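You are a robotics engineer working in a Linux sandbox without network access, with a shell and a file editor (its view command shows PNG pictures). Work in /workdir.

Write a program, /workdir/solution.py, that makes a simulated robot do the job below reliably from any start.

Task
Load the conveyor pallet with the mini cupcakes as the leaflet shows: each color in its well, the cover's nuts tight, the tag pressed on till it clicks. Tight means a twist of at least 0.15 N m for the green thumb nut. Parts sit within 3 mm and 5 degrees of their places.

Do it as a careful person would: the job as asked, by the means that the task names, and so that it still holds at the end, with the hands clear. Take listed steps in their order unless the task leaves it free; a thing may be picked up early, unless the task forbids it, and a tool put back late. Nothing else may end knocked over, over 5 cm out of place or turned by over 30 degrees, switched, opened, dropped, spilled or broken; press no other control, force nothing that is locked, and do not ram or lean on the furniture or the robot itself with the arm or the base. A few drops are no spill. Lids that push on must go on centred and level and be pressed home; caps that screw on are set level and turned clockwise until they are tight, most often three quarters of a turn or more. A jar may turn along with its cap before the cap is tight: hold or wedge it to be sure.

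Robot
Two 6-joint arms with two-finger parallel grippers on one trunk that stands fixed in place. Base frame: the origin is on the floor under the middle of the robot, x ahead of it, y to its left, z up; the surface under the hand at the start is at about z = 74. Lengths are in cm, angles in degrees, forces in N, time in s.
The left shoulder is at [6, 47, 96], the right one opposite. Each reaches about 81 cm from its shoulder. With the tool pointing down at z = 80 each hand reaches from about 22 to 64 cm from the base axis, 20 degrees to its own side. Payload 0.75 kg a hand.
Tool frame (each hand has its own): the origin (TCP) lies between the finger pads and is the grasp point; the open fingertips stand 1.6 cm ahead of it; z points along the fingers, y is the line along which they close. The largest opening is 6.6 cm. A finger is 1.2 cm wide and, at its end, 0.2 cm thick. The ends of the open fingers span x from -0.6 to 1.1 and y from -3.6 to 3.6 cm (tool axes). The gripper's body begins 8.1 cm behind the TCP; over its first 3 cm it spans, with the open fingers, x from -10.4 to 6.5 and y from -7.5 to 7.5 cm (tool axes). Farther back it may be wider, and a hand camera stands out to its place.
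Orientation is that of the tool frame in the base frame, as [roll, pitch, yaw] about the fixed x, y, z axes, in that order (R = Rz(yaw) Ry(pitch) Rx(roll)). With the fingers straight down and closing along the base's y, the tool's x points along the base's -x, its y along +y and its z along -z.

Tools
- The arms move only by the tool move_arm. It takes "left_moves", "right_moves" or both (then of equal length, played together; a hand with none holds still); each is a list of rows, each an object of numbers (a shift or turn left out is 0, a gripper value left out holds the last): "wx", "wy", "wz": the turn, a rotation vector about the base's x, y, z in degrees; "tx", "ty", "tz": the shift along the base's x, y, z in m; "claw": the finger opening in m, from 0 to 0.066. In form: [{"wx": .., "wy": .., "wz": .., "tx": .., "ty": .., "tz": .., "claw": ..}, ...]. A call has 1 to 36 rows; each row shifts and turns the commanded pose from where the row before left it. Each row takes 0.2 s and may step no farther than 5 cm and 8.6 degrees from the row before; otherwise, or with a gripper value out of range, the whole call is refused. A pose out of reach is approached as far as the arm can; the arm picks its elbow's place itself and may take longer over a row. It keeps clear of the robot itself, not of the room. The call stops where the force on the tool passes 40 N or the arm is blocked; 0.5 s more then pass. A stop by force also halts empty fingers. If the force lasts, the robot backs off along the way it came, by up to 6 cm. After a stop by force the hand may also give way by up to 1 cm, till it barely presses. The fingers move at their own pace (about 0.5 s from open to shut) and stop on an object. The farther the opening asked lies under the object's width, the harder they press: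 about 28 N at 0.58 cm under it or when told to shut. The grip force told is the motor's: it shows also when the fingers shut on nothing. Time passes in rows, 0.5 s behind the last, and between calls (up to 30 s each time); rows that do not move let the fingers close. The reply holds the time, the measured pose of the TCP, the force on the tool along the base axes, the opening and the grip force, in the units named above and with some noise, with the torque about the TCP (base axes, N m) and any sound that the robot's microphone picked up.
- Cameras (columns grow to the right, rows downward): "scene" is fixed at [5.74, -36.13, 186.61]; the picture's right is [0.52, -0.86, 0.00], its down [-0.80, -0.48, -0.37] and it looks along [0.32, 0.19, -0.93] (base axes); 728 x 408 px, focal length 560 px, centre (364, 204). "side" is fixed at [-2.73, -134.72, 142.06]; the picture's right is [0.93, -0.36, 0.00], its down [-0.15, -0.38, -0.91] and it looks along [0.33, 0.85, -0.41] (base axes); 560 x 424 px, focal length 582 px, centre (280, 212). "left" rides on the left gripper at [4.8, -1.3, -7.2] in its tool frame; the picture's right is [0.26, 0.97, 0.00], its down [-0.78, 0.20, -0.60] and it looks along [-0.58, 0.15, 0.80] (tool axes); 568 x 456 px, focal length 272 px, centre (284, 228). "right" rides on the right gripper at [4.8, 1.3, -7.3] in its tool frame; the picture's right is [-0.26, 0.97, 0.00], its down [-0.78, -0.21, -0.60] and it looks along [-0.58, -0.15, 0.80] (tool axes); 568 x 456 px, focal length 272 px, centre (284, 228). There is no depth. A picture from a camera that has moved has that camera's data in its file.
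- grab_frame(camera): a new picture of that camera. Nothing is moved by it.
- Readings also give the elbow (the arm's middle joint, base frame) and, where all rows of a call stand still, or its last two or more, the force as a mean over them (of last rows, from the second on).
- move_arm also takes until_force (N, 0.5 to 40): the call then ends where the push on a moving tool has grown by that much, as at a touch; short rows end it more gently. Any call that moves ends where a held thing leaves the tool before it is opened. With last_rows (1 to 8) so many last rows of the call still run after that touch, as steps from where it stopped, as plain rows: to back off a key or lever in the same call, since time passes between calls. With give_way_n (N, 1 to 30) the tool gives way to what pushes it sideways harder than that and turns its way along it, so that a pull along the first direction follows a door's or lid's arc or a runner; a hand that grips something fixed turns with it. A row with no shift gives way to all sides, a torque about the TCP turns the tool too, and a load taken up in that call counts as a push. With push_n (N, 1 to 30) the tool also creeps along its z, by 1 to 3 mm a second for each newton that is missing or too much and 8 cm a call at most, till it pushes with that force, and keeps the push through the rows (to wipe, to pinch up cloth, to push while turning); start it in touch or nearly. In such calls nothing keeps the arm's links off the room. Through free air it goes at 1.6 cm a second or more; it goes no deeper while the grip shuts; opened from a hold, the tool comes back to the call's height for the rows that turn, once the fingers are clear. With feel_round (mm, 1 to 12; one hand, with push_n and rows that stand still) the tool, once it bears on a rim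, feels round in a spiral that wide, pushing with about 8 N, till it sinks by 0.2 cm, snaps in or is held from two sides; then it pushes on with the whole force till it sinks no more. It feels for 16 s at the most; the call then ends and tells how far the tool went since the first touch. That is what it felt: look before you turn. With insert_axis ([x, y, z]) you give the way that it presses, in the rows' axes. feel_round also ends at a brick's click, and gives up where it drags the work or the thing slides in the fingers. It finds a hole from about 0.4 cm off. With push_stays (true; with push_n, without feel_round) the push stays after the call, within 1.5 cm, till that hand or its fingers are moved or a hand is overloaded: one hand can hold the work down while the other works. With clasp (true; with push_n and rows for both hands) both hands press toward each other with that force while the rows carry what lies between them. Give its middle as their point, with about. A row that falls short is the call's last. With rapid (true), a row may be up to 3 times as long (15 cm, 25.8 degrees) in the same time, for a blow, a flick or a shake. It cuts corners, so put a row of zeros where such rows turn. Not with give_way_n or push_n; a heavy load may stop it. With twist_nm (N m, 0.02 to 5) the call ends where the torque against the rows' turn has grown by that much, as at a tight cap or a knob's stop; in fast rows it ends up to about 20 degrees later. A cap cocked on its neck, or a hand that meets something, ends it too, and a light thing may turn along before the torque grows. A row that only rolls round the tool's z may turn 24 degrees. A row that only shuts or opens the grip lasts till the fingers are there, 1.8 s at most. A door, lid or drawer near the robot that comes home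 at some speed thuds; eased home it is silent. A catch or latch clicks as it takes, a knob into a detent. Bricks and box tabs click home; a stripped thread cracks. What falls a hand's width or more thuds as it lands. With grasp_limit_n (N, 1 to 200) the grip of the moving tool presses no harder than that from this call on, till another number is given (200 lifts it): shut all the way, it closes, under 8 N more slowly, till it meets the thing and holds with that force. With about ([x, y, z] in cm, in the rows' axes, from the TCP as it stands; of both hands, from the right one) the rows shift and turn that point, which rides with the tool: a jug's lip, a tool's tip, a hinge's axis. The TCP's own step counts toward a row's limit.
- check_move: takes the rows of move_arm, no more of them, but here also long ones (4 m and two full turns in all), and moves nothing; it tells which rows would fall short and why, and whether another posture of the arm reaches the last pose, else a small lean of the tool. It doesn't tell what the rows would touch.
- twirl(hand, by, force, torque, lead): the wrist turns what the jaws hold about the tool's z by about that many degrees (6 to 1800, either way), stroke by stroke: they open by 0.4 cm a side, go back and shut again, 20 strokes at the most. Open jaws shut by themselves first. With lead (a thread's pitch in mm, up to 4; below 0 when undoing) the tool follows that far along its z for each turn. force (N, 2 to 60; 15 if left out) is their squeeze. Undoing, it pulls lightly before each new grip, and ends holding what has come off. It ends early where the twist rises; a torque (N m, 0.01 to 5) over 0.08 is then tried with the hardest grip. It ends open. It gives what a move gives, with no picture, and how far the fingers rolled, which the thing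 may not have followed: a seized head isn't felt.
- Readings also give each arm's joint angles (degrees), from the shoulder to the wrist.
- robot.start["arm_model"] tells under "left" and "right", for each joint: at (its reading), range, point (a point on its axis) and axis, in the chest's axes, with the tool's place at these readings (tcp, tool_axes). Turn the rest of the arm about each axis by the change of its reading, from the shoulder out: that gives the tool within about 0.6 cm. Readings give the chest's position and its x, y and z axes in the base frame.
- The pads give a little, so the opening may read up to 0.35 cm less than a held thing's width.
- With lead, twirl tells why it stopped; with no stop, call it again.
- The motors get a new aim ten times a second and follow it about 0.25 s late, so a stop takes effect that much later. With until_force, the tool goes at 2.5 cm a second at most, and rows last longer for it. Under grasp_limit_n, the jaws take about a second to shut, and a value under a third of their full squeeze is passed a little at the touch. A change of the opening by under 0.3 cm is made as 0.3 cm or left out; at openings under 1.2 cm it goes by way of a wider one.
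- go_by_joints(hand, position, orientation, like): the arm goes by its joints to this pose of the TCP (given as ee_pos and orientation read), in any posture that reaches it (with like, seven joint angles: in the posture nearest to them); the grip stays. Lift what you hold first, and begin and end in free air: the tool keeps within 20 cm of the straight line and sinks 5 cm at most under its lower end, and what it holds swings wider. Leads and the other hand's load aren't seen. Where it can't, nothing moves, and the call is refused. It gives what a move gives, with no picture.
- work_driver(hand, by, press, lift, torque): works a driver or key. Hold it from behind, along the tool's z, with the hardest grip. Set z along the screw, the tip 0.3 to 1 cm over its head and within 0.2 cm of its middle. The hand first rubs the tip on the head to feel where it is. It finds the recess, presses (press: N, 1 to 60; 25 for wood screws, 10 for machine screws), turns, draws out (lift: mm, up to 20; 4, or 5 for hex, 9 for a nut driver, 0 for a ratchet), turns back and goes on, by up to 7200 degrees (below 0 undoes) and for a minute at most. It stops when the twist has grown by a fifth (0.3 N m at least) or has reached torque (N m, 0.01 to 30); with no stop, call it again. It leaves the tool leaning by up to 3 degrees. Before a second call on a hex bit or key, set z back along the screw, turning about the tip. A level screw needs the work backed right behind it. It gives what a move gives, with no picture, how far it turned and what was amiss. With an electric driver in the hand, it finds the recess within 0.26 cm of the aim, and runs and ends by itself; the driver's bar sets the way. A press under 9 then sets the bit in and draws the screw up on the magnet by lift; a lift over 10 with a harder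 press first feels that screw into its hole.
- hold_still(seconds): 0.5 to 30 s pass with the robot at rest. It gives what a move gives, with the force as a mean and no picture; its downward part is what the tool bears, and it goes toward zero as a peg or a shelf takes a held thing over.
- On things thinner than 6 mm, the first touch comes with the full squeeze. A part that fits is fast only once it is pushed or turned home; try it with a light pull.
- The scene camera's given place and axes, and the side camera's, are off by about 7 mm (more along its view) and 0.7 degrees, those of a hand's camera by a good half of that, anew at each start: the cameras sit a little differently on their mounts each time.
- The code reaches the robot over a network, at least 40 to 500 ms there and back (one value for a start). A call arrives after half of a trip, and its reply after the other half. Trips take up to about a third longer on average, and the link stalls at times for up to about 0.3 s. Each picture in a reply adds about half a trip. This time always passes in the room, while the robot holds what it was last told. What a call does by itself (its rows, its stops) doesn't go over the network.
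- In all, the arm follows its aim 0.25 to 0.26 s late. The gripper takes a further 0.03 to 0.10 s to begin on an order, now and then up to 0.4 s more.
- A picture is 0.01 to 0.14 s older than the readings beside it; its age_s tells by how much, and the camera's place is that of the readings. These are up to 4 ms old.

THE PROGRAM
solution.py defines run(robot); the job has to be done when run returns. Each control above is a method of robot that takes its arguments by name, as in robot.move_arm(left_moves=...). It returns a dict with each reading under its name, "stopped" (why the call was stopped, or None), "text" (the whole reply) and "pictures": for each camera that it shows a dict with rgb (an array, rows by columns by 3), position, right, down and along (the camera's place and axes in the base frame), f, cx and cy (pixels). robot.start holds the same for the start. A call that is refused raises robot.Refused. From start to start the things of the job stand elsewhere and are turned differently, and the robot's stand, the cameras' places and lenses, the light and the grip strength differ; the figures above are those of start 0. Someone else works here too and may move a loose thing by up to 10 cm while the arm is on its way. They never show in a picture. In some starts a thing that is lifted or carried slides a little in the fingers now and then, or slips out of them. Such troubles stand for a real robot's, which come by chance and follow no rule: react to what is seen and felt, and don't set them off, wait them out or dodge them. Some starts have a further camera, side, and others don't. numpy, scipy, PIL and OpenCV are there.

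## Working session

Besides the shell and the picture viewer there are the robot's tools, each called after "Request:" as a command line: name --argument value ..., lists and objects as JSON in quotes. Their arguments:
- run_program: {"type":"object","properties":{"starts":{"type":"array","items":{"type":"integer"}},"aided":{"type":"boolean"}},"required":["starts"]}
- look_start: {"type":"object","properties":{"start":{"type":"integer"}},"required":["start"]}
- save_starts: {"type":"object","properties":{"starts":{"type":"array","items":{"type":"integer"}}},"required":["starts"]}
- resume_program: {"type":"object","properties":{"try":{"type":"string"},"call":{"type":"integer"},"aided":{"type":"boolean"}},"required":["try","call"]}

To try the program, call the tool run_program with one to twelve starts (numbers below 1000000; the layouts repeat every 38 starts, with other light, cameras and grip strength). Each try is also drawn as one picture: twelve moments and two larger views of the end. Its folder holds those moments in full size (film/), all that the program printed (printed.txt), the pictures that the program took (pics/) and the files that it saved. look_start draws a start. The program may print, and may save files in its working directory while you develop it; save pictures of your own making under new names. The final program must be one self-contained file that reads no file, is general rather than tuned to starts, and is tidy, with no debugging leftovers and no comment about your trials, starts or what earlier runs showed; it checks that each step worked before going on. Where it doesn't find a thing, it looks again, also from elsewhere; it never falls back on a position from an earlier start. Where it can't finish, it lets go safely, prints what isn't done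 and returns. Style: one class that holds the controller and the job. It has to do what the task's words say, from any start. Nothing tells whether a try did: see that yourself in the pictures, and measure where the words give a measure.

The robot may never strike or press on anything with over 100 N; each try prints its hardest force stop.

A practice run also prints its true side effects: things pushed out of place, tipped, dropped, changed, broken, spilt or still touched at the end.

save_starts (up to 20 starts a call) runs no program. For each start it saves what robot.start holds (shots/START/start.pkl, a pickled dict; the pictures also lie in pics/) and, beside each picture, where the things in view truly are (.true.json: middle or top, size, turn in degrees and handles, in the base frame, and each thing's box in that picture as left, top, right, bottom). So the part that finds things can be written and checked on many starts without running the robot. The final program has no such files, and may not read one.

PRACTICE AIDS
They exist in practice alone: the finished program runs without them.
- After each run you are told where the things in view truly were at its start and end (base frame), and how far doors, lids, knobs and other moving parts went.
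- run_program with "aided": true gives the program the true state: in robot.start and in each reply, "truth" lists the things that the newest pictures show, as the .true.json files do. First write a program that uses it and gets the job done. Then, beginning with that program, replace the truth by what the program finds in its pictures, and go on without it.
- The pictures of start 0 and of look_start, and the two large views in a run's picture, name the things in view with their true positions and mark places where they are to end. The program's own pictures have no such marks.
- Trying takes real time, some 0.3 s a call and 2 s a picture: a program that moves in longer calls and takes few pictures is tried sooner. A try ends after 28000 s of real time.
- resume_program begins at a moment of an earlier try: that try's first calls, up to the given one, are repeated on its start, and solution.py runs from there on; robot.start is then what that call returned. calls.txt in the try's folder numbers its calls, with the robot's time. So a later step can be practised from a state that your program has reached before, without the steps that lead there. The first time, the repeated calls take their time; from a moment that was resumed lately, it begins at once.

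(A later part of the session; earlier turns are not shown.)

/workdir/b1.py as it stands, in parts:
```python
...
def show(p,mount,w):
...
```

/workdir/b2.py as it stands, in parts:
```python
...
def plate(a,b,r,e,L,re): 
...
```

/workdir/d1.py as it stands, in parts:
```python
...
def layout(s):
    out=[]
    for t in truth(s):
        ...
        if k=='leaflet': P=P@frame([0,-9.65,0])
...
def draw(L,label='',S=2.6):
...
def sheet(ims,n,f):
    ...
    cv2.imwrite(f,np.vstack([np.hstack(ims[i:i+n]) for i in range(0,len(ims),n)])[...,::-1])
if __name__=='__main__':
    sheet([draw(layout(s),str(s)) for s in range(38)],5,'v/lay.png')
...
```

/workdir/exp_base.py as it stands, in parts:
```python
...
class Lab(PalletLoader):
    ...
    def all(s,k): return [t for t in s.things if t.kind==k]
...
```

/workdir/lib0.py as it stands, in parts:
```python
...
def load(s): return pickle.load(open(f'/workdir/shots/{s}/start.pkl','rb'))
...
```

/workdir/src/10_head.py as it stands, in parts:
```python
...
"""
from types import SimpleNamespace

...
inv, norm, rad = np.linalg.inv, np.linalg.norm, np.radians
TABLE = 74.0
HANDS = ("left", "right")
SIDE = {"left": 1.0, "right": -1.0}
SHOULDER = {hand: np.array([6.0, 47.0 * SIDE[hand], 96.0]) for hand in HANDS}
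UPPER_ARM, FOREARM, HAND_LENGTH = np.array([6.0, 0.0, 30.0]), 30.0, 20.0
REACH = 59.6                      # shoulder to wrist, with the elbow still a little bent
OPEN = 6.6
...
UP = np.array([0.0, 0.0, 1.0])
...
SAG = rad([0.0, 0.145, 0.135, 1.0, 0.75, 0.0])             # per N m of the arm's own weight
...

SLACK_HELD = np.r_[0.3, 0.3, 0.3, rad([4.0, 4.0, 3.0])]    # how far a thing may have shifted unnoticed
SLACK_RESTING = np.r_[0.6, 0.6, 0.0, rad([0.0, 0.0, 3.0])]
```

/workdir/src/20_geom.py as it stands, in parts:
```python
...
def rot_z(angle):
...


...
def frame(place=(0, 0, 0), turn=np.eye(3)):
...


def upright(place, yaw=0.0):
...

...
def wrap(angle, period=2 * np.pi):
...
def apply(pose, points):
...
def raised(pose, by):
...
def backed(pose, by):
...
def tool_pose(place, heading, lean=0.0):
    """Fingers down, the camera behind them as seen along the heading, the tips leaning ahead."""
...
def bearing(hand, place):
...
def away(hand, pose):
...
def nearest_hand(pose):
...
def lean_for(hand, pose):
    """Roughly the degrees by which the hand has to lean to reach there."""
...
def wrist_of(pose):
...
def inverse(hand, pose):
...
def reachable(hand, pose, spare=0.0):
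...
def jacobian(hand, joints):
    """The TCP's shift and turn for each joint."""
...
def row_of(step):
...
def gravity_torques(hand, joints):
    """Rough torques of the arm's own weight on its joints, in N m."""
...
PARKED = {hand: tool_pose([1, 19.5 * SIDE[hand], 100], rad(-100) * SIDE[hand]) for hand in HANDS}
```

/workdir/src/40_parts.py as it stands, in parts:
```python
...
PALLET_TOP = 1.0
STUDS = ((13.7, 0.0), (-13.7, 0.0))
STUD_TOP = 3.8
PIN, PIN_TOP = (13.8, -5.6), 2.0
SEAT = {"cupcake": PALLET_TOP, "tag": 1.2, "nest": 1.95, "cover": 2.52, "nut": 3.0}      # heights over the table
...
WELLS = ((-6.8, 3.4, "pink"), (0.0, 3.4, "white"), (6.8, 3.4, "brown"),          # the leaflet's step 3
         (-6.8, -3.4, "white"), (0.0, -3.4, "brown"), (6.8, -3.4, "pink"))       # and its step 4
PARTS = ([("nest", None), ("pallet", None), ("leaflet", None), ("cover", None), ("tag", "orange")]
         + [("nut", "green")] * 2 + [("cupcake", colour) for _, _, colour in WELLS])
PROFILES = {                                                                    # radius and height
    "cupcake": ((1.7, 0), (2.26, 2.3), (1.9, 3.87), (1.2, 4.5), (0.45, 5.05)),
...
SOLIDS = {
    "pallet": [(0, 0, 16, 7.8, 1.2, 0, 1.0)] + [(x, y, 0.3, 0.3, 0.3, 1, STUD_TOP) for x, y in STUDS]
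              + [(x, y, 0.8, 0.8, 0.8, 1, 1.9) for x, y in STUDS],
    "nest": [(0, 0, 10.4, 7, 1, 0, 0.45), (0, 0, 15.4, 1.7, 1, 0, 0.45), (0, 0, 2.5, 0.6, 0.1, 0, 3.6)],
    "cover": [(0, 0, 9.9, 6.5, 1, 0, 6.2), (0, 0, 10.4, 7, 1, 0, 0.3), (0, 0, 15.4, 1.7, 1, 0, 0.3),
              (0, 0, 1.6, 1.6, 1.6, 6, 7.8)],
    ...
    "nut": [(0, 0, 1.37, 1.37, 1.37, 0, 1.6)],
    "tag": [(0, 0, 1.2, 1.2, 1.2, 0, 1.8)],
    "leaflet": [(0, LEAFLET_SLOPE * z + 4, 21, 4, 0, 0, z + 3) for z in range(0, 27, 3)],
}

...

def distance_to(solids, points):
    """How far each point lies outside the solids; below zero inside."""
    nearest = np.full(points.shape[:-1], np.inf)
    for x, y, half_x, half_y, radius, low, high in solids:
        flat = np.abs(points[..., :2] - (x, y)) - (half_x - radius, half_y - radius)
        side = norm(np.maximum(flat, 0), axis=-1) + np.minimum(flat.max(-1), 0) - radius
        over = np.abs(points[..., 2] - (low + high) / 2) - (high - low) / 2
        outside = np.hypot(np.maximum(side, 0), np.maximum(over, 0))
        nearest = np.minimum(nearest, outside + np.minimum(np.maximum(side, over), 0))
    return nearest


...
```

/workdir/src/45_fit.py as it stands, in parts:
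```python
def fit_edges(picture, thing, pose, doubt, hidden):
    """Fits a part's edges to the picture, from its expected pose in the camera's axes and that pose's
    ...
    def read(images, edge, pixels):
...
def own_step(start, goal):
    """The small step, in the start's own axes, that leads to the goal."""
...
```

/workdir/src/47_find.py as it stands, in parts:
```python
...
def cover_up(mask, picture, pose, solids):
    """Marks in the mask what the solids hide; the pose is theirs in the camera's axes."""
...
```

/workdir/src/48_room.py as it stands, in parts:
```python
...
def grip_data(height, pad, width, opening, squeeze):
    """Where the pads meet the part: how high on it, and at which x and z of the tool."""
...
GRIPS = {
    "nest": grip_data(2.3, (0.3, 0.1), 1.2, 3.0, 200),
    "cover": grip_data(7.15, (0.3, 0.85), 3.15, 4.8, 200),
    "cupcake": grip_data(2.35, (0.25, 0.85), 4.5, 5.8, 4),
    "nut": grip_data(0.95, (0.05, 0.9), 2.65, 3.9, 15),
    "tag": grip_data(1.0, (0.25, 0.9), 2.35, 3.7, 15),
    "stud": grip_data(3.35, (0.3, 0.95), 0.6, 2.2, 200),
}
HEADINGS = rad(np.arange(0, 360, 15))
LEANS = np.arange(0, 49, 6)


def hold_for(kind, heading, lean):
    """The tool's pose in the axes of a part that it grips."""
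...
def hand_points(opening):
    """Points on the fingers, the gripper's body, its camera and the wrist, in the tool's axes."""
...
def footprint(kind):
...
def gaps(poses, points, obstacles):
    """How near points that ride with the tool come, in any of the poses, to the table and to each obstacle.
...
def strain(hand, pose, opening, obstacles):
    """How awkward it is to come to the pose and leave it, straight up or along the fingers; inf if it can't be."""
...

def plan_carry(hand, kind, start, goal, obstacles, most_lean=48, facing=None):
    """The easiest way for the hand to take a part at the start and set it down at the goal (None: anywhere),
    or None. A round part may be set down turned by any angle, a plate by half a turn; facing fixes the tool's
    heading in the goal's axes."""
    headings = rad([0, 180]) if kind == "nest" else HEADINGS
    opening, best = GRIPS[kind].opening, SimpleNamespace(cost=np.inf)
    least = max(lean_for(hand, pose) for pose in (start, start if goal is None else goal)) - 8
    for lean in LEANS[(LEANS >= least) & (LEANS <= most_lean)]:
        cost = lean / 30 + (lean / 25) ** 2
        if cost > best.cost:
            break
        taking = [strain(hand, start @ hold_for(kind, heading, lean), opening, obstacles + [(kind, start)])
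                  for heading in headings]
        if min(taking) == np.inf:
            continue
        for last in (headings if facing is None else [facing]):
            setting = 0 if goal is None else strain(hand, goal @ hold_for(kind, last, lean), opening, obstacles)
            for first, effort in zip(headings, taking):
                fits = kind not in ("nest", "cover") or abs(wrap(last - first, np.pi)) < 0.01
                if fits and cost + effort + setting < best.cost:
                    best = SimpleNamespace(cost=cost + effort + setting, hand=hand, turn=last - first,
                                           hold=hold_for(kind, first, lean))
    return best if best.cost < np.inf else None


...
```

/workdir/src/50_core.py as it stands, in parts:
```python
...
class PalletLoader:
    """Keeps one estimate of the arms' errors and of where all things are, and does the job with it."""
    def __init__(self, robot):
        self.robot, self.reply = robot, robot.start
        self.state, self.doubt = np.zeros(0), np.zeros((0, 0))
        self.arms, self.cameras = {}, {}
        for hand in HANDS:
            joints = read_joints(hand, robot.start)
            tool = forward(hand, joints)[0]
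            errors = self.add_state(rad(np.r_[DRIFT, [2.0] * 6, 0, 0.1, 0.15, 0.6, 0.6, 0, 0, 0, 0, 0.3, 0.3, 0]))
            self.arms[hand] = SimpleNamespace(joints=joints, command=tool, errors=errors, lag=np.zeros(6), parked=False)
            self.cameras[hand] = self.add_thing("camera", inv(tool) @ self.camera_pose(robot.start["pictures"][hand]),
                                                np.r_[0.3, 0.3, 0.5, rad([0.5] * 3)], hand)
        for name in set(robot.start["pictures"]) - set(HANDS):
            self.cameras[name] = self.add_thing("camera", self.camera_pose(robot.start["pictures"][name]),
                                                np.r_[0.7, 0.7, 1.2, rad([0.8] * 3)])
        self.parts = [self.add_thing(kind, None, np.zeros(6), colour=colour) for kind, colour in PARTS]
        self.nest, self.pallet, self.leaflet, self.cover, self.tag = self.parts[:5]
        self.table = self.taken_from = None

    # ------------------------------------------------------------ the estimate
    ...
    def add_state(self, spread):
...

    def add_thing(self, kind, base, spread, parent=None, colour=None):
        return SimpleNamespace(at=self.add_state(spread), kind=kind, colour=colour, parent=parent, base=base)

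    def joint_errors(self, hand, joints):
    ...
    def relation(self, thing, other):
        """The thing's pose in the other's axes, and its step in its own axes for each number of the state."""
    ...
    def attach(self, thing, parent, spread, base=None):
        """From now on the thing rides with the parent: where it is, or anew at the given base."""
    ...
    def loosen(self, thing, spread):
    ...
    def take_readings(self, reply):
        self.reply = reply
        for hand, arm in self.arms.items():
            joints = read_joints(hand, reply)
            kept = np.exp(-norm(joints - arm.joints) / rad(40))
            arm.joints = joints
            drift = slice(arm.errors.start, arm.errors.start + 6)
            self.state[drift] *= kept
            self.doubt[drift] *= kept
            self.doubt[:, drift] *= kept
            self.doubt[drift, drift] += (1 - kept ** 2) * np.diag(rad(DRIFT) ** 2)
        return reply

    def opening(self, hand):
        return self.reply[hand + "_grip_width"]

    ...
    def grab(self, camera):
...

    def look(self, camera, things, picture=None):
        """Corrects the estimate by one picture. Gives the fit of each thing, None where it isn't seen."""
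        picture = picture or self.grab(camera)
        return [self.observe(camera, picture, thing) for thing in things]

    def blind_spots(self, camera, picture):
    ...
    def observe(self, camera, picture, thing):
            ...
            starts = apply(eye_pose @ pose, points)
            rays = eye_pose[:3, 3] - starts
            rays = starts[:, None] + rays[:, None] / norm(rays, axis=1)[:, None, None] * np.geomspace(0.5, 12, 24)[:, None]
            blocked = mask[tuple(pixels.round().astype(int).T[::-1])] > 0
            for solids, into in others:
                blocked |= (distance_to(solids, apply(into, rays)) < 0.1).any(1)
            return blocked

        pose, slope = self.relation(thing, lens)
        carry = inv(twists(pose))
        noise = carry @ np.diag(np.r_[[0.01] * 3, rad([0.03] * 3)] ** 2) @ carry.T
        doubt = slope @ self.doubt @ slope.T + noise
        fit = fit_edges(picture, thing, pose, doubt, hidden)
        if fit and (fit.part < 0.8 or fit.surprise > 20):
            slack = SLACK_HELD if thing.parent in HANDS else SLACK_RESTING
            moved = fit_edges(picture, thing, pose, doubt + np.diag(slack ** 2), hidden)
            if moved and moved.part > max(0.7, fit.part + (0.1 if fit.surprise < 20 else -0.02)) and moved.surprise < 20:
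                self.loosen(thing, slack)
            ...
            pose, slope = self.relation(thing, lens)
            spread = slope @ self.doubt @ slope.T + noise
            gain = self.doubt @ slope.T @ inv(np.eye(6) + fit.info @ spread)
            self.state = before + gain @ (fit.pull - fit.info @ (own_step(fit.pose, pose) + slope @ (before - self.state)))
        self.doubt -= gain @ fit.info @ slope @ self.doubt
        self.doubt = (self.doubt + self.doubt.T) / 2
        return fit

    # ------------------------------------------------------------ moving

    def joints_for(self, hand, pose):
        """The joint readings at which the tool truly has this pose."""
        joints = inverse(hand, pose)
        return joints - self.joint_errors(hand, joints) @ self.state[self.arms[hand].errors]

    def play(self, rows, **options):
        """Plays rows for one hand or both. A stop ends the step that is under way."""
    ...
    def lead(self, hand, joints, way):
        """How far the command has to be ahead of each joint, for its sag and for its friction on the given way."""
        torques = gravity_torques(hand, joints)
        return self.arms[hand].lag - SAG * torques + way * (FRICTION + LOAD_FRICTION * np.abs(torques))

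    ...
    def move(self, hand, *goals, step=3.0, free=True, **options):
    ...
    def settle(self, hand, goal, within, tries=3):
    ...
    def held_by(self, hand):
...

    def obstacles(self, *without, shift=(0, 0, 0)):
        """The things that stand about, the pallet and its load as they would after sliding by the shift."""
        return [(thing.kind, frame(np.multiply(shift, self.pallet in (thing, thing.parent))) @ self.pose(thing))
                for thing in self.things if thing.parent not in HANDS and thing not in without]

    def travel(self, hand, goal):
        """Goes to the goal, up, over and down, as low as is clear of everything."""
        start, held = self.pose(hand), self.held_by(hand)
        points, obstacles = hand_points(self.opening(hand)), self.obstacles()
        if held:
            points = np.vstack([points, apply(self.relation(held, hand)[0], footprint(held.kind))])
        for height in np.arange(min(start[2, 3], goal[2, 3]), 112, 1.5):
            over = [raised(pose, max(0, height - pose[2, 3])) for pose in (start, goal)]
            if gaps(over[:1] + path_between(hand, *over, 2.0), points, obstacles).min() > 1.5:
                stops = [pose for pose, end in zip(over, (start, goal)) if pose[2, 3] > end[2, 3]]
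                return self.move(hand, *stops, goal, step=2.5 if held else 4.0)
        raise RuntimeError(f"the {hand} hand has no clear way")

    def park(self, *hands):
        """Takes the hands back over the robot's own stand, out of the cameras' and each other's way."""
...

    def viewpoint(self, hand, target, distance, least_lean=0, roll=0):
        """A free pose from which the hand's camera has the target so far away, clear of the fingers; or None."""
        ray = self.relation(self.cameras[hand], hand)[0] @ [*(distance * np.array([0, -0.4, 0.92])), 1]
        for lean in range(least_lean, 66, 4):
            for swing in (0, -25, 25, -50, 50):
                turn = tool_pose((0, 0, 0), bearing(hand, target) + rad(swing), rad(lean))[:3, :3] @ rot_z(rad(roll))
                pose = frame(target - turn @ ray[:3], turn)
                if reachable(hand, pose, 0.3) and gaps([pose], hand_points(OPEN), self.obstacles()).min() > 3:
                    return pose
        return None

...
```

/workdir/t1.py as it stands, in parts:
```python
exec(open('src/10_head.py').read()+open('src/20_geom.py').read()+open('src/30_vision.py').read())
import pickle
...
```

```bash
cd /workdir && python3 - <<'E'
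import re
def sub(f,a,b,n=1):
    t=open(f).read(); assert t.count(a)>=1,(f,a); open(f,'w').write(t.replace(a,b) if n==0 else t.replace(a,b,n))
sub('src/10_head.py','from types import','from itertools import combinations\nfrom types import')
sub('src/10_head.py','''SLACK_HELD =''','''SLACK_HELD =''')
# parts and their seats
sub('src/40_parts.py','''PARTS = ([("nest", None), ("pallet", None), ("leaflet", None), ("cover", None), ("tag", "orange")]
         + [("nut", "green")] * 2 + [("cupcake", colour) for _, _, colour in WELLS])
''','''LOAD = [SimpleNamespace(kind=kind, colour=colour, pose=frame((x, y, SEAT[kind]))) for kind, colour, x, y in (
    ("nest", None, 0, 0), *[("cupcake", colour, x, y) for x, y, colour in WELLS], ("cover", None, 0, 0),
    *[("nut", "green", x, y) for x, y in STUDS], ("tag", "orange", *PIN))]       # in the leaflet's order
''')
sub('src/40_parts.py','''    "tag": [(0, 0, 1.2, 1.2, 1.2, 0, 1.8)],
''','''    "tag": [(0, 0, 1.2, 1.2, 1.2, 0, 1.8)],
    "stud": [(0, 0, 0.3, 0.3, 0.3, 0, STUD_TOP)],
''')
sub('src/50_core.py','''        self.parts = [self.add_thing(kind, None, np.zeros(6), colour=colour) for kind, colour in PARTS]
        self.nest, self.pallet, self.leaflet, self.cover, self.tag = self.parts[:5]
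        self.table = self.taken_from = None
''','''        self.pallet, self.leaflet = (self.add_thing(kind, None, np.zeros(6)) for kind in ("pallet", "leaflet"))
        self.load = [self.add_thing(seat.kind, None, np.zeros(6), seat=seat) for seat in LOAD]
        self.nest, self.cover = (part for part in self.load if not part.colour)
        self.parts = [self.nest, self.pallet, self.leaflet, self.cover] + [part for part in self.load if part.colour]
        self.table = self.taken_from = None
        self.clicked = False
''')
sub('src/50_core.py','''    def add_thing(self, kind, base, spread, parent=None, colour=None):
        return SimpleNamespace(at=self.add_state(spread), kind=kind, colour=colour, parent=parent, base=base)
''','''    def add_thing(self, kind, base, spread, parent=None, seat=None):
        return SimpleNamespace(at=self.add_state(spread), kind=kind, parent=parent, base=base,
                               seat=seat, colour=seat and seat.colour, done=False)
''')
sub('src/50_core.py','lag=np.zeros(6), parked=False)','lag=np.zeros(6),\n                                              push=0.0, parked=False)')
sub('src/50_core.py','''        self.reply = reply
        for hand''','''        self.reply = reply
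        self.clicked |= any(sound in str(reply.get("heard")) for sound in ("snap", "click"))
        for hand''')
t=open('src/50_core.py').read()
a=t.index('        pose, slope = self.relation(thing, lens)\n        carry'); b=t.index('    # ------------------------------------------------------------ moving')
t=t[:a]+'''        pose, _, doubt = self.sighting(thing, lens)
        fit = fit_edges(picture, thing, pose, doubt, hidden)
        if fit and (fit.part < 0.8 or fit.surprise > 20):
            slack = SLACK_HELD if thing.parent in HANDS else SLACK_RESTING
            moved = fit_edges(picture, thing, pose, doubt + np.diag(slack ** 2), hidden)
            if moved and moved.part > max(0.7, fit.part + (0.1 if fit.surprise < 20 else -0.02)) and moved.surprise < 20:
                self.loosen(thing, slack)
                fit = moved
        self.last_fit = fit
        if fit is None or fit.part < 0.6 or fit.surprise > 25:
            return False
        self.correct(thing, lens, fit.pose, fit.info, fit.pull)
        return True

    def sighting(self, thing, lens):
        """The thing's relation to a camera, and the covariance of that pose in one picture."""
        pose, slope = self.relation(thing, lens)
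        shake = inv(twists(pose)) * np.r_[[0.01] * 3, rad([0.03] * 3)]
        return pose, slope, slope @ self.doubt @ slope.T + shake @ shake.T

    def correct(self, thing, lens, seen, info, pull):
        """Takes in a measurement of the thing's pose in the camera's axes, given as normal equations at seen."""
        before = self.state.copy()
        for _ in range(3):
            pose, slope, doubt = self.sighting(thing, lens)
            gain = self.doubt @ slope.T @ inv(np.eye(6) + info @ doubt)
            self.state = before + gain @ (pull - info @ (own_step(seen, pose) + slope @ (before - self.state)))
        self.doubt -= gain @ info @ slope @ self.doubt
        self.doubt = (self.doubt + self.doubt.T) / 2

'''+t[b:]
t=t.replace('''"""Corrects the estimate by one picture. Gives the fit of each thing, None where it isn't seen."""
        picture = picture or self.grab(camera)''','''"""Corrects the estimate by a new picture, and tells for each thing whether it was seen."""
        picture = self.grab(camera)''').replace('def look(self, camera, things, picture=None):','def look(self, camera, *things):')
t=t.replace('''        """How far the command has to be ahead of each joint, for its sag and for its friction on the given way."""
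        torques = gravity_torques(hand, joints)
        return self.arms[hand].lag - SAG''','''        """How far the command has to be ahead of each joint, for its load and for its friction on the given way."""
        torques = gravity_torques(hand, joints) + self.arms[hand].push * jacobian(hand, joints)[2] / 100
        return self.arms[hand].lag - SAG''')
a=t.index('    def obstacles(self'); b=t.index('    def travel(self')
t=t[:a]+'''    def obstacles(self, *without):
        return [(thing.kind, self.pose(thing)) for thing in self.things if thing.parent not in HANDS and thing not in without]

'''+t[b:]
t=t[:t.index('    def viewpoint(self')]+'''    def aim_camera(self, hand, target, distance, least_lean=0, roll=0):
        """Goes to a free pose from which the hand's camera has the target so far away, clear of the fingers.
        Tells whether there is one."""
        ray = self.relation(self.cameras[hand], hand)[0] @ [*(distance * np.array([0, -0.4, 0.92])), 1]
        for lean in range(least_lean, 66, 4):
            for swing in (0, -25, 25, -50, 50):
                turn = tool_pose((0, 0, 0), bearing(hand, target) + rad(swing), rad(lean))[:3, :3] @ rot_z(rad(roll))
                pose = frame(target - turn @ ray[:3], turn)
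                if reachable(hand, pose, 0.3) and gaps([pose], hand_points(OPEN), self.obstacles()).min() > 3:
                    self.travel(hand, pose)
                    return True
        return False
'''
open('src/50_core.py','w').write(t)
sub('src/10_head.py','UPPER_ARM, FOREARM','OTHER = dict(zip(HANDS, HANDS[::-1]))\nUPPER_ARM, FOREARM')

t=open('src/48_room.py').read()
a=t.index('def plan_carry')
t=t[:a]+'''def lean_cost(lean):
    return lean / 30 + (lean / 25) ** 2


def least_lean(*poses):
    """Roughly the lean that it takes for one hand to reach all these places."""
    return min(max(lean_for(hand, pose) for pose in poses) for hand in HANDS)


def effort(kind, start, goal):
    """Roughly how hard it is to bring a part to its seat, from hand to hand by way of the table if need be."""
    if least_lean(start, goal) <= MOST_LEAN[kind]:
        return lean_cost(least_lean(start, goal))
    return 3 + lean_cost(least_lean(start)) + lean_cost(least_lean(goal))


def plan_carry(kind, start, goal, obstacles, seating=False, hands=HANDS):
    """The easiest way for a hand to take a part at the start and set it down at the goal, or None.
    A round part may be set down turned by any angle, a plate by half a turn."""
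    lengthwise = rad([0, 180])
    firsts = lengthwise if kind == "nest" else HEADINGS
    lasts = lengthwise if kind == "nut" and seating else firsts
    period = {"nest": np.pi, "cover": np.pi, "stud": 2 * np.pi}.get(kind)
    opening, best = GRIPS[kind].opening, SimpleNamespace(cost=np.inf)
    for lean in LEANS[LEANS <= (MOST_LEAN[kind] if seating else 90)]:
        for hand in hands:
            if lean_cost(lean) > best.cost or lean < max(lean_for(hand, start), lean_for(hand, goal)) - 8:
                continue
            taking = [strain(hand, start @ hold_for(kind, first, lean), opening, obstacles + [(kind, start)])
                      for first in firsts]
            for last in lasts if min(taking) < np.inf else ():
                setting = lean_cost(lean) + strain(hand, goal @ hold_for(kind, last, lean), opening, obstacles)
                for first, cost in zip(firsts, np.add(taking, setting)):
                    if cost < best.cost and not (period and abs(wrap(last - first, period)) > 0.01):
                        best = SimpleNamespace(cost=cost, hand=hand, hold=hold_for(kind, first, lean),
                                               turn=upright((0, 0, 0), last - first))
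    return best if best.cost < np.inf else None


def sweep_gap(pallet, shift, points):
    """How near the pallet comes to each point as it slides by the shift."""
    places = points - np.linspace(0, 1, 9)[:, None, None] * shift
    return distance_to([(0, 0, 16, 7.8, 1.2, -9, 9)], apply(inv(pallet), places)).min(0)
'''
t=t.replace('LEANS = np.arange(0, 49, 6)\n','LEANS = np.arange(0, 49, 6)\nMOST_LEAN = {"nest": 36, "cupcake": 30, "cover": 36, "nut": 0, "tag": 18}      # degrees, when a part is seated\n')
t=t.replace('"stud": grip_data(3.35, (0.3, 0.95), 0.6, 2.2, 200)','"stud": grip_data(3.3, (0.3, 0.9), 0.6, 2.4, 200)')
open('src/48_room.py','w').write(t)
E
cat > src/55_survey.py <<'E'

    # ------------------------------------------------------------ finding the parts

    def spot(self, part, camera, picture, poses):
        """Confirms the part where it was, or else finds it anew at one of the poses. Tells whether it is seen."""
        lens = self.cameras[camera]
        twins = [self.pose(other) for other in self.things if other is not part and part.colour and other.colour == part.colour]
        poses = [pose for pose in poses if all(norm((pose - twin)[:2, 3]) > 2 for twin in twins)]
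        if part.base is not None and any(norm((pose - self.pose(part))[:2, 3]) < 1.5 for pose in poses):
            if self.observe(camera, picture, part):
                return True
        for pose in poses:
            kept = self.state.copy(), self.doubt.copy(), part.base
            self.attach(part, None, np.r_[5, 5, 0.01, rad([0.1, 0.1, 10])], pose)
            seen = self.relation(part, lens)[0]
            ray = np.r_[inv(seen)[:3, 3] / norm(seen[:3, 3]), 0, 0, 0]
            info = (np.diag([1, 1, 1, 0, 0, 130]) - np.outer(ray, ray)) / 0.4 ** 2
            self.correct(part, lens, seen, info, np.zeros(6))
            if self.observe(camera, picture, part):
                return True
            self.state, self.doubt, part.base = kept
        return False

    def search(self, camera, parts):
        """Looks for the parts on the table in one picture, and gives those that it doesn't show."""
        picture, unseen = self.grab(camera), []
        mask, lens = self.blind_spots(camera, picture), self.cameras[camera]
        for part in self.parts:
            if part in parts:
                find = find_by_colour if part.colour else find_by_outline
                if not self.spot(part, camera, picture, find(picture, self.pose(lens), mask, part)):
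                    unseen.append(part)
            if part.base is not None and not part.colour and (part.parent is None or part is self.cover):
                cover_up(mask, picture, self.relation(part, lens)[0], SOLIDS[part.kind])
        return unseen

    def survey(self):
        """Finds all that stands on the table: with the fixed cameras, and then with the hands' own."""
        self.park(*HANDS)
        unseen = [part for part in self.parts if part.parent is None]
        for camera in sorted(set(self.cameras) - set(HANDS)):
            unseen = unseen and self.search(camera, unseen)
        for hand in HANDS:
            for x, y in ((33, 12), (52, 8), (52, 32), (35, 40)):
                if unseen and self.aim_camera(hand, np.array([x, y * SIDE[hand], TABLE]), 34, 10):
                    unseen = self.search(hand, unseen)
            self.park(hand)
        lost = [name_of(part) for part in self.parts if part.base is None and part is not self.leaflet]
        if lost:
            raise RuntimeError("can't find the " + ", the ".join(lost))
        if self.table is None:
            known = np.vstack([apply(pose, footprint(kind)) for kind, pose in self.obstacles()])
            self.table = cv2.convexHull(known[:, :2].astype(np.float32))

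    def calibrate(self, hand):
        """Shows the pallet to the hand's camera from several sides, which tells the errors of the arm and the camera."""
        target = min(apply(self.pose(self.pallet), [(9, -2, PALLET_TOP), (-9, -2, PALLET_TOP)]),
                     key=lambda place: norm(place - SHOULDER[hand]))
        views = ((34, 15, 0), (27, 10, 65), (27, 10, -65), (27, 35, 0), (22, -5, 0))
        self.park(OTHER[hand])
        if sum(self.aim_camera(hand, target, *view) and self.look(hand, self.pallet)[0] for view in views) < 3:
            raise RuntimeError(f"the {hand} camera doesn't find the pallet")

    def expect(self, hand, *things):
        for thing, seen in zip(things, self.look(hand, *things)):
            if not seen:
                raise RuntimeError(f"the {name_of(thing)} isn't where it should be")
E
cat > src/60_skills.py <<'E'

    # ------------------------------------------------------------ taking and setting down

    def reach_for(self, hand, thing, hold, opening):
        """Brings the open fingers round a thing, looking at it on the way."""
        self.grip(hand, opening)
        self.travel(hand, backed(self.pose(thing) @ hold, 9))
        for back in (4.5, 0):
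            self.expect(hand, thing)
            self.move(hand, backed(self.pose(thing) @ hold, back), step=1.5)
        self.expect(hand, thing)
        self.settle(hand, self.pose(thing) @ hold, 0.1)

    def holds(self, hand, kind):
        return -0.6 < self.opening(hand) - GRIPS[kind].width < 0.35

    def close_on(self, hand, kind):
        self.grip(hand, 0, grasp_limit_n=GRIPS[kind].squeeze)
        if not self.holds(hand, kind):
            raise RuntimeError(f"the {hand} hand has no hold of the {kind}")

    def take(self, part, plan):
        hand = plan.hand
        self.park(OTHER[hand])
        self.reach_for(hand, part, plan.hold, GRIPS[part.kind].opening)
        self.close_on(hand, part.kind)
        self.taken_from = part.parent, self.relation(part, part.parent)[0]
        self.attach(part, hand, np.r_[0.15, 0.15, 0.05, rad([1.2, 1.2, 2])])
        self.move(hand, raised(self.pose(hand), 3), step=1.0)
        self.watch(hand)

    def watch(self, hand, *things):
        """Checks how the held part lies in the fingers, and where the other things are."""
        part = self.held_by(hand)
        if not self.holds(hand, part.kind):
            raise RuntimeError(f"the {name_of(part)} has left the fingers")
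        self.loosen(part, np.r_[0.03, 0.03, 0.03, rad([0.3, 0.3, 0.3])])
        self.expect(hand, *things, part)

    def tool_for(self, hand, parent, place, height=0.0):
        """The tool's pose at which the held part is so high over a place, given in the parent's axes."""
        return self.pose(parent) @ raised(place, height) @ inv(self.relation(self.held_by(hand), hand)[0])

    def hover(self, hand, parent, place, high, low):
        """Carries the held part over the place, and brings it down by sight to just above it."""
        marks = [parent] if parent else []
        self.travel(hand, self.tool_for(hand, parent, place, high))
        self.watch(hand, *marks)
        self.move(hand, self.tool_for(hand, parent, place, low), step=1.2)
        self.watch(hand, *marks)
        self.settle(hand, self.tool_for(hand, parent, place, low), 0.07)

    def lower(self, hand, parent, place, height):
        self.move(hand, self.tool_for(hand, parent, place, height), step=0.5, free=False)

    def let_go(self, hand, parent, place, spread):
        part = self.held_by(hand)
        self.grip(hand, min(GRIPS[part.kind].opening, GRIPS[part.kind].width + 1))
        self.attach(part, parent, spread, place)

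    def rise(self, hand, by=5.0):
        self.move(hand, raised(self.pose(hand), by), step=1.5)

    def check_seat(self, hand, part, place, within):
        self.look(hand, self.pallet)
        self.expect(hand, part)
        if norm(own_step(place, self.relation(part, self.pallet)[0])[:3]) > within:
            raise RuntimeError(f"the {name_of(part)} doesn't sit in its place")

    def set_down(self, hand, parent, place):
        part = self.held_by(hand)
        self.hover(hand, parent, place, 5.0 if parent else 3.0, 1.7)
        self.lower(hand, parent, place, 0.0)
        self.let_go(hand, parent, place, np.r_[0.25, 0.25, 0.15 if parent else 0.02, rad([1.5, 1.5, 1.5])])
        self.rise(hand)
        self.expect(hand, part)

    # ------------------------------------------------------------ making room

    def seat_of(self, part, shift=(0, 0, 0)):
        return frame(shift) @ self.pose(self.pallet) @ part.seat.pose

    def loose_parts(self):
        return [part for part in self.load if part.parent is None]

    def pair_up(self, shift=(0, 0, 0)):
        """Gives each of two like parts the seat that suits it better."""
        for pair in combinations(self.loose_parts(), 2):
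            if pair[0].colour and pair[0].colour == pair[1].colour:
                kept, swapped = (sum(effort(part.kind, self.pose(part), self.seat_of(owner, shift))
                                     for part, owner in zip(pair, owners)) for owners in (pair, pair[::-1]))
                if swapped < kept - 0.1:
                    pair[0].seat, pair[1].seat = pair[1].seat, pair[0].seat

    def on_table(self, place):
        """How far the place lies within the part of the table that is known to be there."""
        return cv2.pointPolygonTest(self.table, (float(place[0]), float(place[1])), True)

    def put_aside(self, part, shift=(0, 0, 0), in_the_way=lambda kind, pose: False):
        """Moves a small part to a free spot from which its seat is easy to reach. Tells whether it could."""
        start, obstacles, radius = self.pose(part), self.obstacles(part), SOLIDS[part.kind][0][2]
        places = np.array([(*place, TABLE) for place in GRID[::3, ::3].reshape(-1, 2) if self.on_table(place) > radius])
        room = np.min([sweep_gap(self.pose(self.pallet), shift, places)] + [
            distance_to(SOLIDS[kind], apply(inv(pose), places + UP)) for kind, pose in obstacles], 0) - radius
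        spots = [(upright(place), gap) for place, gap in zip(places, room) if gap > 2.6 and norm(place - start[:3, 3]) > 2]
        seat = self.seat_of(part, shift)
        spots.sort(key=lambda spot: lean_cost(least_lean(start, spot[0])) + lean_cost(least_lean(spot[0]))
                   + effort(part.kind, spot[0], seat) + 0.15 * max(0, 5.5 - spot[1]) ** 2
                   + 0.02 * norm((spot[0] - start)[:3, 3]) + 0.1 * max(0, away(nearest_hand(seat), spot[0]) - 55) * (part.kind == "nut"))
        tried = []
        for spot, _ in spots:
            if len(tried) < 12 and all(norm((spot - old)[:3, 3]) > 4 for old in tried) and not in_the_way(part.kind, spot):
                tried.append(spot)
                plan = plan_carry(part.kind, start, spot, obstacles)
                if plan:
                    self.take(part, plan)
                    self.set_down(plan.hand, None, spot @ plan.turn)
                    return True
        return False

    def fetch(self, part):
        """Takes the part so that it can be seated; gives the hand and the part's place on the pallet."""
        for _ in range(3):
            plan = plan_carry(part.kind, self.pose(part), self.seat_of(part), self.obstacles(part), seating=True)
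            if plan:
                self.take(part, plan)
                return plan.hand, part.seat.pose @ plan.turn
            nearest = sorted((other for other in self.loose_parts() if other.colour),
                             key=lambda other: norm((self.pose(other) - self.pose(part))[:3, 3]))
            if not any(self.put_aside(other) for other in nearest[:3]):
                break
        raise RuntimeError(f"no hand can bring the {name_of(part)} to its place")

    def stud_reach(self, shift):
        return max(away(nearest_hand(seat), seat) for seat in (self.seat_of(part, shift) for part in self.load if part.kind == "nut"))

    def plan_slide(self):
        """Where to slide the pallet, so that upright hands reach its studs and all seats are easy to reach,
        and how each hand holds its stud on the way."""
        pallet, loose = self.pose(self.pallet), self.loose_parts()
        starts = [self.pose(part) for part in loose]
        outlines = [apply(start, footprint(part.kind)) for part, start in zip(loose, starts)]
        large = [(thing.kind, self.pose(thing)) for thing in self.things
                 if thing.parent is None and not thing.colour and thing is not self.pallet]
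        walls = np.vstack([np.zeros((1, 3))] + [apply(pose, footprint(kind)) for kind, pose in large])
        costs = {}
        for shift in ((x, y, 0) for x in np.arange(-21, 7, 1.5) for y in np.arange(-24, 25, 1.5)):
            if (self.stud_reach(shift) < 55.5 and sweep_gap(pallet, shift, walls).min() > 2
                    and min(map(self.on_table, apply(frame(shift) @ pallet, footprint("pallet")))) > -1):
                self.pair_up(shift)
                costs[shift] = 0.05 * norm(shift) + sum(
                    effort(part.kind, start, self.seat_of(part, shift)) * (0.5 if part.colour else 1.5)
                    + (sweep_gap(pallet, shift, outline).min() < 1.5) for part, start, outline in zip(loose, starts, outlines))
        studs = sorted((frame((x, y, 0)) for x, y in STUDS), key=lambda stud: -(pallet @ stud)[1, 3])
        for shift in sorted(costs, key=costs.get)[:40]:
            plans = [plan_carry("stud", pallet @ stud, frame(shift) @ pallet @ stud, large, hands=[hand])
                     for hand, stud in zip(HANDS, studs)]
            if all(plans) and all(plan_carry(part.kind, start, self.seat_of(part, shift), [], seating=True)
                                  for part, start in zip(loose, starts) if not part.colour):
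                self.pair_up(shift)
                return np.array(shift), {plan.hand: stud @ plan.hold for plan, stud in zip(plans, studs)}
        raise RuntimeError("there is no place for the pallet where the hands can work on it")

    def slide_paths(self, shift, starts):
        count = int(norm(shift) / 0.7) + 3
        return {hand: [frame(shift * part) @ start for part in (1 - np.cos(np.linspace(0, np.pi, count))) / 2]
                for hand, start in starts.items()}

    def slide(self, shift, holds):
        """Draws the pallet over the table, each hand by one of its studs."""
        for hand, hold in holds.items():
            self.reach_for(hand, self.pallet, hold, GRIPS["stud"].opening)
        for hand in HANDS:
            self.close_on(hand, "stud")
        before = np.mean([self.pose(hand)[:3, 3] for hand in HANDS], 0)
        try:
            self.follow(self.slide_paths(shift, {hand: self.pose(hand) for hand in HANDS}))
        finally:
            went = (np.mean([self.pose(hand)[:3, 3] for hand in HANDS], 0) - before) * (1, 1, 0)
            self.attach(self.pallet, None, np.r_[0.4, 0.4, 0.01, rad([0.1, 0.1, 2])], frame(went) @ self.pose(self.pallet))
        self.follow({hand: [self.pose(hand)] for hand in HANDS})
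        for hand in HANDS:
            self.grip(hand, GRIPS["stud"].opening)
        for hand in HANDS:
            self.rise(hand, 8)
            self.expect(hand, self.pallet)

    def clear_up(self, shift, holds):
        """Puts aside the small parts that are in the way of the slide, or that the loaded pallet would cut off."""
        pallet = self.pose(self.pallet)
        hands = sum(self.slide_paths(shift, {hand: pallet @ hold for hand, hold in holds.items()}).values(), [])

        def in_the_way(kind, pose):
            return least_lean(pose) > MOST_LEAN[kind] / 2 or bool(holds) and (
                sweep_gap(pallet, shift, apply(pose, footprint(kind))).min() < 1.5
                or gaps(hands, hand_points(GRIPS["stud"].opening), [(kind, pose)]).min() < 0.6)

        for _ in self.load:
            parts = [part for part in self.loose_parts() if part.colour and in_the_way(part.kind, self.pose(part))]
            parts.sort(key=lambda part: (part.kind != "cupcake", -self.pose(part)[1, 3]))
            if not any(self.put_aside(part, shift, in_the_way) for part in parts):
                break
        if parts and holds:
            raise RuntimeError(f"the {name_of(parts[0])} is in the way")

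    def make_room(self):
        if self.stud_reach((0, 0, 0)) < 57.3:
            self.pair_up()
            return self.clear_up(np.zeros(3), {})
        shift, holds = self.plan_slide()
        self.clear_up(shift, holds)
        self.slide(shift, holds)
        if self.stud_reach((0, 0, 0)) > 57.3:
            raise RuntimeError("the pallet hasn't come within reach")
E
cat > src/70_job.py <<'E'

    # ------------------------------------------------------------ the leaflet's steps

    def fit_plate(self, plate):
        """Puts the nest or the cover over the two studs, while the other hand's camera watches the far one."""
        hand, place = self.fetch(plate)
        helper, top = OTHER[hand], STUD_TOP - SEAT[plate.kind]

        def ear_height():
            self.watch(hand, self.pallet)
            self.look(helper, self.pallet, plate)
            return max(apply(self.relation(plate, self.pallet)[0], [(x, y, 0) for x, y in STUDS])[:, 2])

        self.hover(hand, self.pallet, place, 6.5 if plate is self.cover else 4.5, top + 0.8)
        ear = min(apply(self.pose(self.pallet), [(x, y, STUD_TOP) for x, y in STUDS]),
                  key=lambda point: norm(point - SHOULDER[helper]))
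        self.aim_camera(helper, ear, 19, 25)
        ear_height()
        for _ in range(5):
            self.settle(hand, self.tool_for(hand, self.pallet, place, top + 0.35), 0.07, 4)
            ear_height()
            wiggle = [upright((radius * np.cos(k * np.pi / 4), radius * np.sin(k * np.pi / 4), top - 0.3 - 0.022 * k),
                              rad(3 * radius * np.sin(k * np.pi / 2.7)))
                      for k in range(22) for radius in [0.16 * min(1, k / 6, (21 - k) / 4)]]
            self.move(hand, *(self.tool_for(hand, self.pallet, place @ step) for step in wiggle), step=0.5, free=False)
            if ear_height() < STUD_TOP - 0.4:
                break
        else:
            raise RuntimeError(f"the {plate.kind} doesn't go over the studs")
        self.lower(hand, self.pallet, place, -0.3)
        if ear_height() > SEAT[plate.kind] + 0.4:
            raise RuntimeError(f"the {plate.kind} doesn't go down")
        self.lower(hand, self.pallet, place, 0.0)
        self.let_go(hand, self.pallet, place, np.r_[0.1, 0.1, 0.1, rad([0.5, 0.3, 0.4])])
        self.rise(hand, 7)
        self.look(helper, self.pallet, plate)
        self.check_seat(hand, plate, place, 0.35)

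    def seat_cupcake(self, cupcake):
        hand, place = self.fetch(cupcake)
        self.set_down(hand, self.pallet, place)
        self.check_seat(hand, cupcake, place, 0.6)

    def roll(self, hand, degrees, strokes, squeeze):
        """Strokes about the tool's own axis, clockwise with the fingers shut and back with them open. It ends
        shut after a turn, and gives the twist that the wrist then holds."""
        arm = self.arms[hand]
        forth, back = ([row_of(np.r_[0, 0, 0, arm.command[:3, 2] * rad(way * degrees / 3)])] * 3 + [{}] for way in (1, -1))
        rows = ([{"claw": 0.0}] + forth + [{"claw": TURN_OPENING / 100}] + back) * strokes
        arm.command = arm.command @ upright((0, 0, 0), rad(degrees))
        return self.play({hand: rows[:-5]}, grasp_limit_n=squeeze)[hand + "_moment"][2]

    def screw_on(self, nut):
        """Sets the nut on its stud, and turns it until it is down on the cover and the twist is well over the least."""
        if nut.parent is None:
            hand, place = self.fetch(nut)
            self.hover(hand, self.pallet, place, 4.5, STUD_TOP - SEAT["nut"] + 0.4)
            self.lower(hand, self.pallet, place, 0.3)
            self.watch(hand, self.pallet)
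            self.let_go(hand, self.pallet, raised(place, 0.6), np.r_[0.05, 0.05, 0.15, rad([1, 1, 0])])
        hand = nearest_hand(self.seat_of(nut))

        def hold(height):
            middle = hold_for("nut", 0 if nut.seat.pose[0, 3] < 0 else np.pi, 0)
            return raised(nut.seat.pose, height) @ middle @ upright((0, 0, 0), rad(-STROKE / 2))

        if norm((self.pose(hand) - self.pose(nut))[:3, 3]) > 4:
            self.park(OTHER[hand])
            self.reach_for(hand, nut, inv(self.relation(nut, self.pallet)[0]) @ hold(0.3), GRIPS["nut"].opening)
        twists, squeeze = [], GRIPS["nut"].squeeze
        for _ in range(24):
            self.grip(hand, TURN_OPENING)
            self.loosen(nut, [0.01, 0.01, 0.05, 0, 0, 0])
            self.look(hand, self.pallet)
            self.expect(hand, nut)
            height = self.relation(nut, self.pallet)[0][2, 3] - SEAT["nut"]
            self.settle(hand, self.pose(self.pallet) @ hold(np.clip(height, 0, 0.6)), 0.08)
            twists.append(self.roll(hand, STROKE, 4 if squeeze < 20 else 1, squeeze))
            gained = twists[-1] - np.median(twists[:5])
            if squeeze > 20 and gained > TIGHT + 0.03:
                break
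            squeeze = 25 if gained > 0.1 and height < 0.3 else GRIPS["nut"].squeeze
        else:
            raise RuntimeError("the nut doesn't get tight")
        self.grip(hand, GRIPS["nut"].opening)
        self.rise(hand)
        self.check_seat(hand, nut, nut.seat.pose, 0.3)

    def press_on(self, tag):
        """Sets the tag on its pin and presses on it with the shut fingers, harder by steps, until it clicks."""
        if tag.parent is None:
            hand, place = self.fetch(tag)
            self.hover(hand, self.pallet, place, 4.5, PIN_TOP - SEAT["tag"] + 0.4)
            self.lower(hand, self.pallet, place, 0.0)
            self.watch(hand, self.pallet)
            self.let_go(hand, self.pallet, raised(place, 0.1), np.r_[0.1, 0.1, 0.2, rad([2, 2, 0])])
            self.rise(hand, 4)
            self.check_seat(hand, tag, tag.seat.pose, 0.5)
        plan = plan_carry("tag", self.seat_of(tag), self.seat_of(tag), self.obstacles(tag), seating=True)
        if plan is None:
            raise RuntimeError("no hand reaches the tag")
        hand, tips = plan.hand, inv(self.relation(tag, self.pallet)[0]) @ tag.seat.pose @ frame(turn=plan.hold[:3, :3])
        self.park(OTHER[hand])
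        self.reach_for(hand, tag, raised(tips, 2.3) @ frame((-0.3, 0, -1.55)), 0.0)
        self.move(hand, raised(self.pose(hand), -0.45), step=0.3, free=False)
        self.clicked = False
        try:
            for self.arms[hand].push in range(8, 45, 4):
                reply = self.follow({hand: [self.pose(hand)]})
                if self.clicked or norm(reply[hand + "_ft_force"]) > 35:
                    break
        finally:
            self.arms[hand].push = 0.0
        self.rise(hand)
        if not self.clicked:
            raise RuntimeError("the tag hasn't clicked")
        self.grip(hand, GRIPS["tag"].opening)
        self.check_seat(hand, tag, tag.seat.pose, 0.35)

    # ------------------------------------------------------------ the job

    def get_ready(self):
        for hand in HANDS:
            if not self.arms[hand].parked:
                self.resume_control(hand)
                self.move(hand, raised(self.pose(hand), 3), tool_pose([30, 30 * SIDE[hand], 102], rad(-35) * SIDE[hand]),
                          PARKED[hand], step=4.0)
                self.arms[hand].parked = True
        self.survey()
        for hand in HANDS:
            self.calibrate(hand)

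    def fill(self, seat):
        if seat.kind in ("nest", "cover") or self.cover.parent is None and self.stud_reach((0, 0, 0)) > 58:
            self.make_room()
        self.pair_up()
        part = next(part for part in self.load if part.seat is seat)
        {"nest": self.fit_plate, "cupcake": self.seat_cupcake, "cover": self.fit_plate,
         "nut": self.screw_on, "tag": self.press_on}[seat.kind](part)
        part.done = True

    def withdraw(self):
        """Puts back what a hand still holds, and takes the hands away."""
        for hand in sorted(HANDS, key=lambda hand: self.held_by(hand) is not None):
            part = self.held_by(hand)
            if part and not self.holds(hand, part.kind):
                part.parent = part.base = part = None
            if not self.arms[hand].parked:
                if not part:
                    self.grip(hand, min(OPEN, self.opening(hand) + 1.2))
                self.rise(hand, 4 if self.pose(hand)[2, 3] < 95 else 0)
                self.resume_control(hand)
                if part:
                    self.travel(hand, self.tool_for(hand, *self.taken_from, 2.0))
                    self.look(hand, part)
                    self.lower(hand, *self.taken_from, 0.0)
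                    self.let_go(hand, *self.taken_from, SLACK_RESTING)
                    self.rise(hand)
                self.park(hand)

    def attempt(self, step, *arguments):
        """Does a step; after a mishap it puts things back, looks the table over and tries again."""
        for again in range(5):
            try:
                if again:
                    self.withdraw()
                    self.survey()
                step(*arguments)
                return True
            except (RuntimeError, self.robot.Refused) as mishap:
                print(f"At {self.reply['clock']:.0f} s: {mishap}")
        return False

    def work(self):
        if self.attempt(self.get_ready):
            all(self.attempt(self.fill, seat) for seat in LOAD)
        try:
            self.withdraw()
        except (RuntimeError, self.robot.Refused) as mishap:
            print(f"The hands could not be taken away: {mishap}")
        left = [name_of(part) for part in self.load if not part.done]
        print("Not done: " + ", ".join(left) if left else "The pallet is loaded.")
E
cat > src/90_run.py <<'E'


def run(robot):
    PalletLoader(robot).work()
E
python3 - <<'E'
def sub(f,a,b):
    t=open(f).read(); assert a in t,(f,a); open(f,'w').write(t.replace(a,b,1))
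sub('/workdir/src/40_parts.py','def distance_to(','''def name_of(part):
    return f"{part.colour} {part.kind}" if part.colour else part.kind


def distance_to(''')
sub('/workdir/src/48_room.py','HEADINGS =','''TIGHT = 0.15                      # N m on a thumb nut
STROKE, TURN_OPENING = 48, 3.4    # degrees and cm that the fingers have room for beside the cover
HEADINGS =''')
E
cat > dry.py <<'E'
"""kinematic dry run of the planner"""
from d1 import *
from lib0 import load
import time,traceback
class Rob:
    class Refused(Exception): pass
class Dry(PalletLoader):
    def __init__(s,n,L=None):
        r=Rob(); r.start=load(n); super().__init__(r); s.reply=dict(r.start); s.ev=[]; s.L=L or layout(n); s.ims=[]; s.n=n; s.worst=9; s.tw=0; s.dist=0
        if not any(k=='leaflet' for k,c,p in s.L):
            P=[p for k,c,p in s.L if k=='pallet'][0]; far=max([P[0,3]+13]+[p[0,3]+4 for k,c,p in s.L if c and abs(p[1,3]-P[1,3])<24])
            s.L.append(('leaflet',None,upright([far,P[1,3],TABLE],rad(-90))))
    def search(s,c,parts):
        L=list(s.L)
        for p in parts:
            if p.base is None:
                i=next(i for i,e in enumerate(L) if e[0]==p.kind and e[1]==p.colour); p.base=L.pop(i)[2]
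        return []
    def look(s,c,*t): return [True]*len(t)
    def resume_control(s,h): pass
    def holds(s,h,k): return True
    def grip(s,h,w,**o):
        t=o and min(s.things,key=lambda t:norm((s.pose(t)-s.pose(h))[:2,3])); s.reply[h+'_grip_width']=GRIPS[t.kind].width if t and t.kind in GRIPS else w
    def follow(s,paths,free=False,**o):
        for h,ps in paths.items():
            for p in ps:
                j=np.degrees(inverse(h,p))
                if norm(wrist_of(p)-SHOULDER[h])>60.3 or abs(j[5])>172 or j[4]<5 or j[4]>125 or abs(j[3])>110: s.ev.append('UNREACH %s %s'%(h,j.round())); break
            if len(paths)==1:
                held=s.held_by(h); g=gaps(ps,hand_points(s.opening(h)),[o for o in s.obstacles() if norm((o[1]-ps[-1])[:2,3])>1.5 and norm((o[1]-ps[0])[:2,3])>1.5 and not(o[0]=='pallet' and s.opening(h)<2.5)]).min()
                if g<0: s.ev.append('HIT %s %.1f'%(h,g))
            s.arms[h].joints=inverse(h,ps[-1]); s.arms[h].parked=False
            if s.arms[h].push>15: s.clicked=True
        o=[apply(s.pose(h),hand_points(4)) for h in HANDS]; d=norm(o[0][:,None]-o[1],axis=2).min()
        if d<4: s.ev.append('HANDS %.1f'%d)
        return s.reply
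    def roll(s,h,d,n,q):
        nut=min(s.things,key=lambda t:norm((s.pose(t)-s.pose(h))[:2,3])); nut.base[2,3]=max(3,nut.base[2,3]-.1); return .4 if nut.base[2,3]<3.01 else .1
    def take(s,p,plan):
        s.ev.append('%s%s:%s%d(%.1f)'%((p.colour or p.kind)[:2],'' if s.fin else '*',plan.hand[0].upper(),round(np.degrees(np.arccos(-plan.hold[2,2]))),plan.cost)); super().take(p,plan)
    fin=True
    def put_aside(s,*a):
        s.fin=False; r=super().put_aside(*a); s.fin=True; return r
    def snap(s): s.ims.append(draw([(t.kind,t.colour,s.pose(t)) for t in s.things],str(s.n)))
    def slide(s,sh,ho):
        s.ev.append('SLIDE%s%s'%(sh[:2],[int(round(np.degrees(np.arccos(-p[2,2])))) for p in ho.values()])); super().slide(sh,ho); s.snap()
if __name__=='__main__':
    ims=[]
    for n in map(int,sys.argv[1:] or range(38)):
        t0=time.time(); d=Dry(n)
        import io,contextlib; f=io.StringIO()
        with contextlib.redirect_stdout(f): d.work()
        print(n,'%.0fs'%(time.time()-t0),' '.join(d.ev),'' if f.getvalue()=='The pallet is loaded.\n' else '\n    '+f.getvalue().replace('\n',' | ')[:300],flush=True); ims+=d.ims[:1]
    if ims: sheet(ims,5,'v/dry%s.png'%(sys.argv[1:] or [''])[0])
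E
python3 dry.py 0 9 34
```

```text
0 5s gr*:L0(4.0) 
    At 0 s: the green nut is in the way | At 0 s: the green nut is in the way | At 0 s: the green nut is in the way | At 0 s: the green nut is in the way | At 0 s: the green nut is in the way | Not done: nest, pink cupcake, white cupcake, brown cupcake, white cupcake, brown cupcake, pink cupcake, cover,
9 9s br*:R0(0.7) wh*:R0(0.7) SLIDE[-9.  3.][6, 0] ne:R0(1.6) HANDS 3.5 HANDS 3.5 HANDS 3.4 HANDS 3.5 HANDS 3.4 HANDS 1.6 pi:R12(3.5) wh:R0(3.4) br:R0(2.5) wh:L0(2.5) br:R6(3.2) pi:R0(2.5) co:L12(2.9) HANDS 3.0 HANDS 2.9 HANDS 3.0 HANDS 3.3 HANDS 3.1 HANDS 3.2 gr:R0(3.6) gr:L0(3.6) or:R6(3.8) 
34 17s br*:L0(0.7) br*:R6(0.9) wh*:R0(0.7) pi*:R0(0.7) pi*:R0(0.7) gr*:L18(7.1) SLIDE[-15.   0.][18, 12] ne:R6(2.2) HANDS 1.7 pi:R24(4.8) wh:R12(4.5) br:R0(2.5) wh:L0(2.5) br:L12(4.6) pi:R0(2.5) co:L18(3.5) HANDS 3.4 HANDS 3.7 HANDS 3.6 HANDS 3.7 HANDS 3.6 HANDS 3.3 gr*:L0(4.0) gr*:L0(4.0) gr*:L0(4.0) gr*:L0(4.0) gr*:L0(4.0) gr*:L0(4.0) gr*:L0(4.0) gr*:L0(4.0) gr*:L0(4.0) gr*:L0(4.0) gr*:L0(4.0) gr*:L0(4.0) gr*:L0(4.0) gr*:L0(4.0) gr*:L0(4.0) 
    At 0 s: no hand can bring the green nut to its place | At 0 s: no hand can bring the green nut to its place | At 0 s: no hand can bring the green nut to its place | At 0 s: no hand can bring the green nut to its place | At 0 s: no hand can bring the green nut to its place | Not done: green nut, gree
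```

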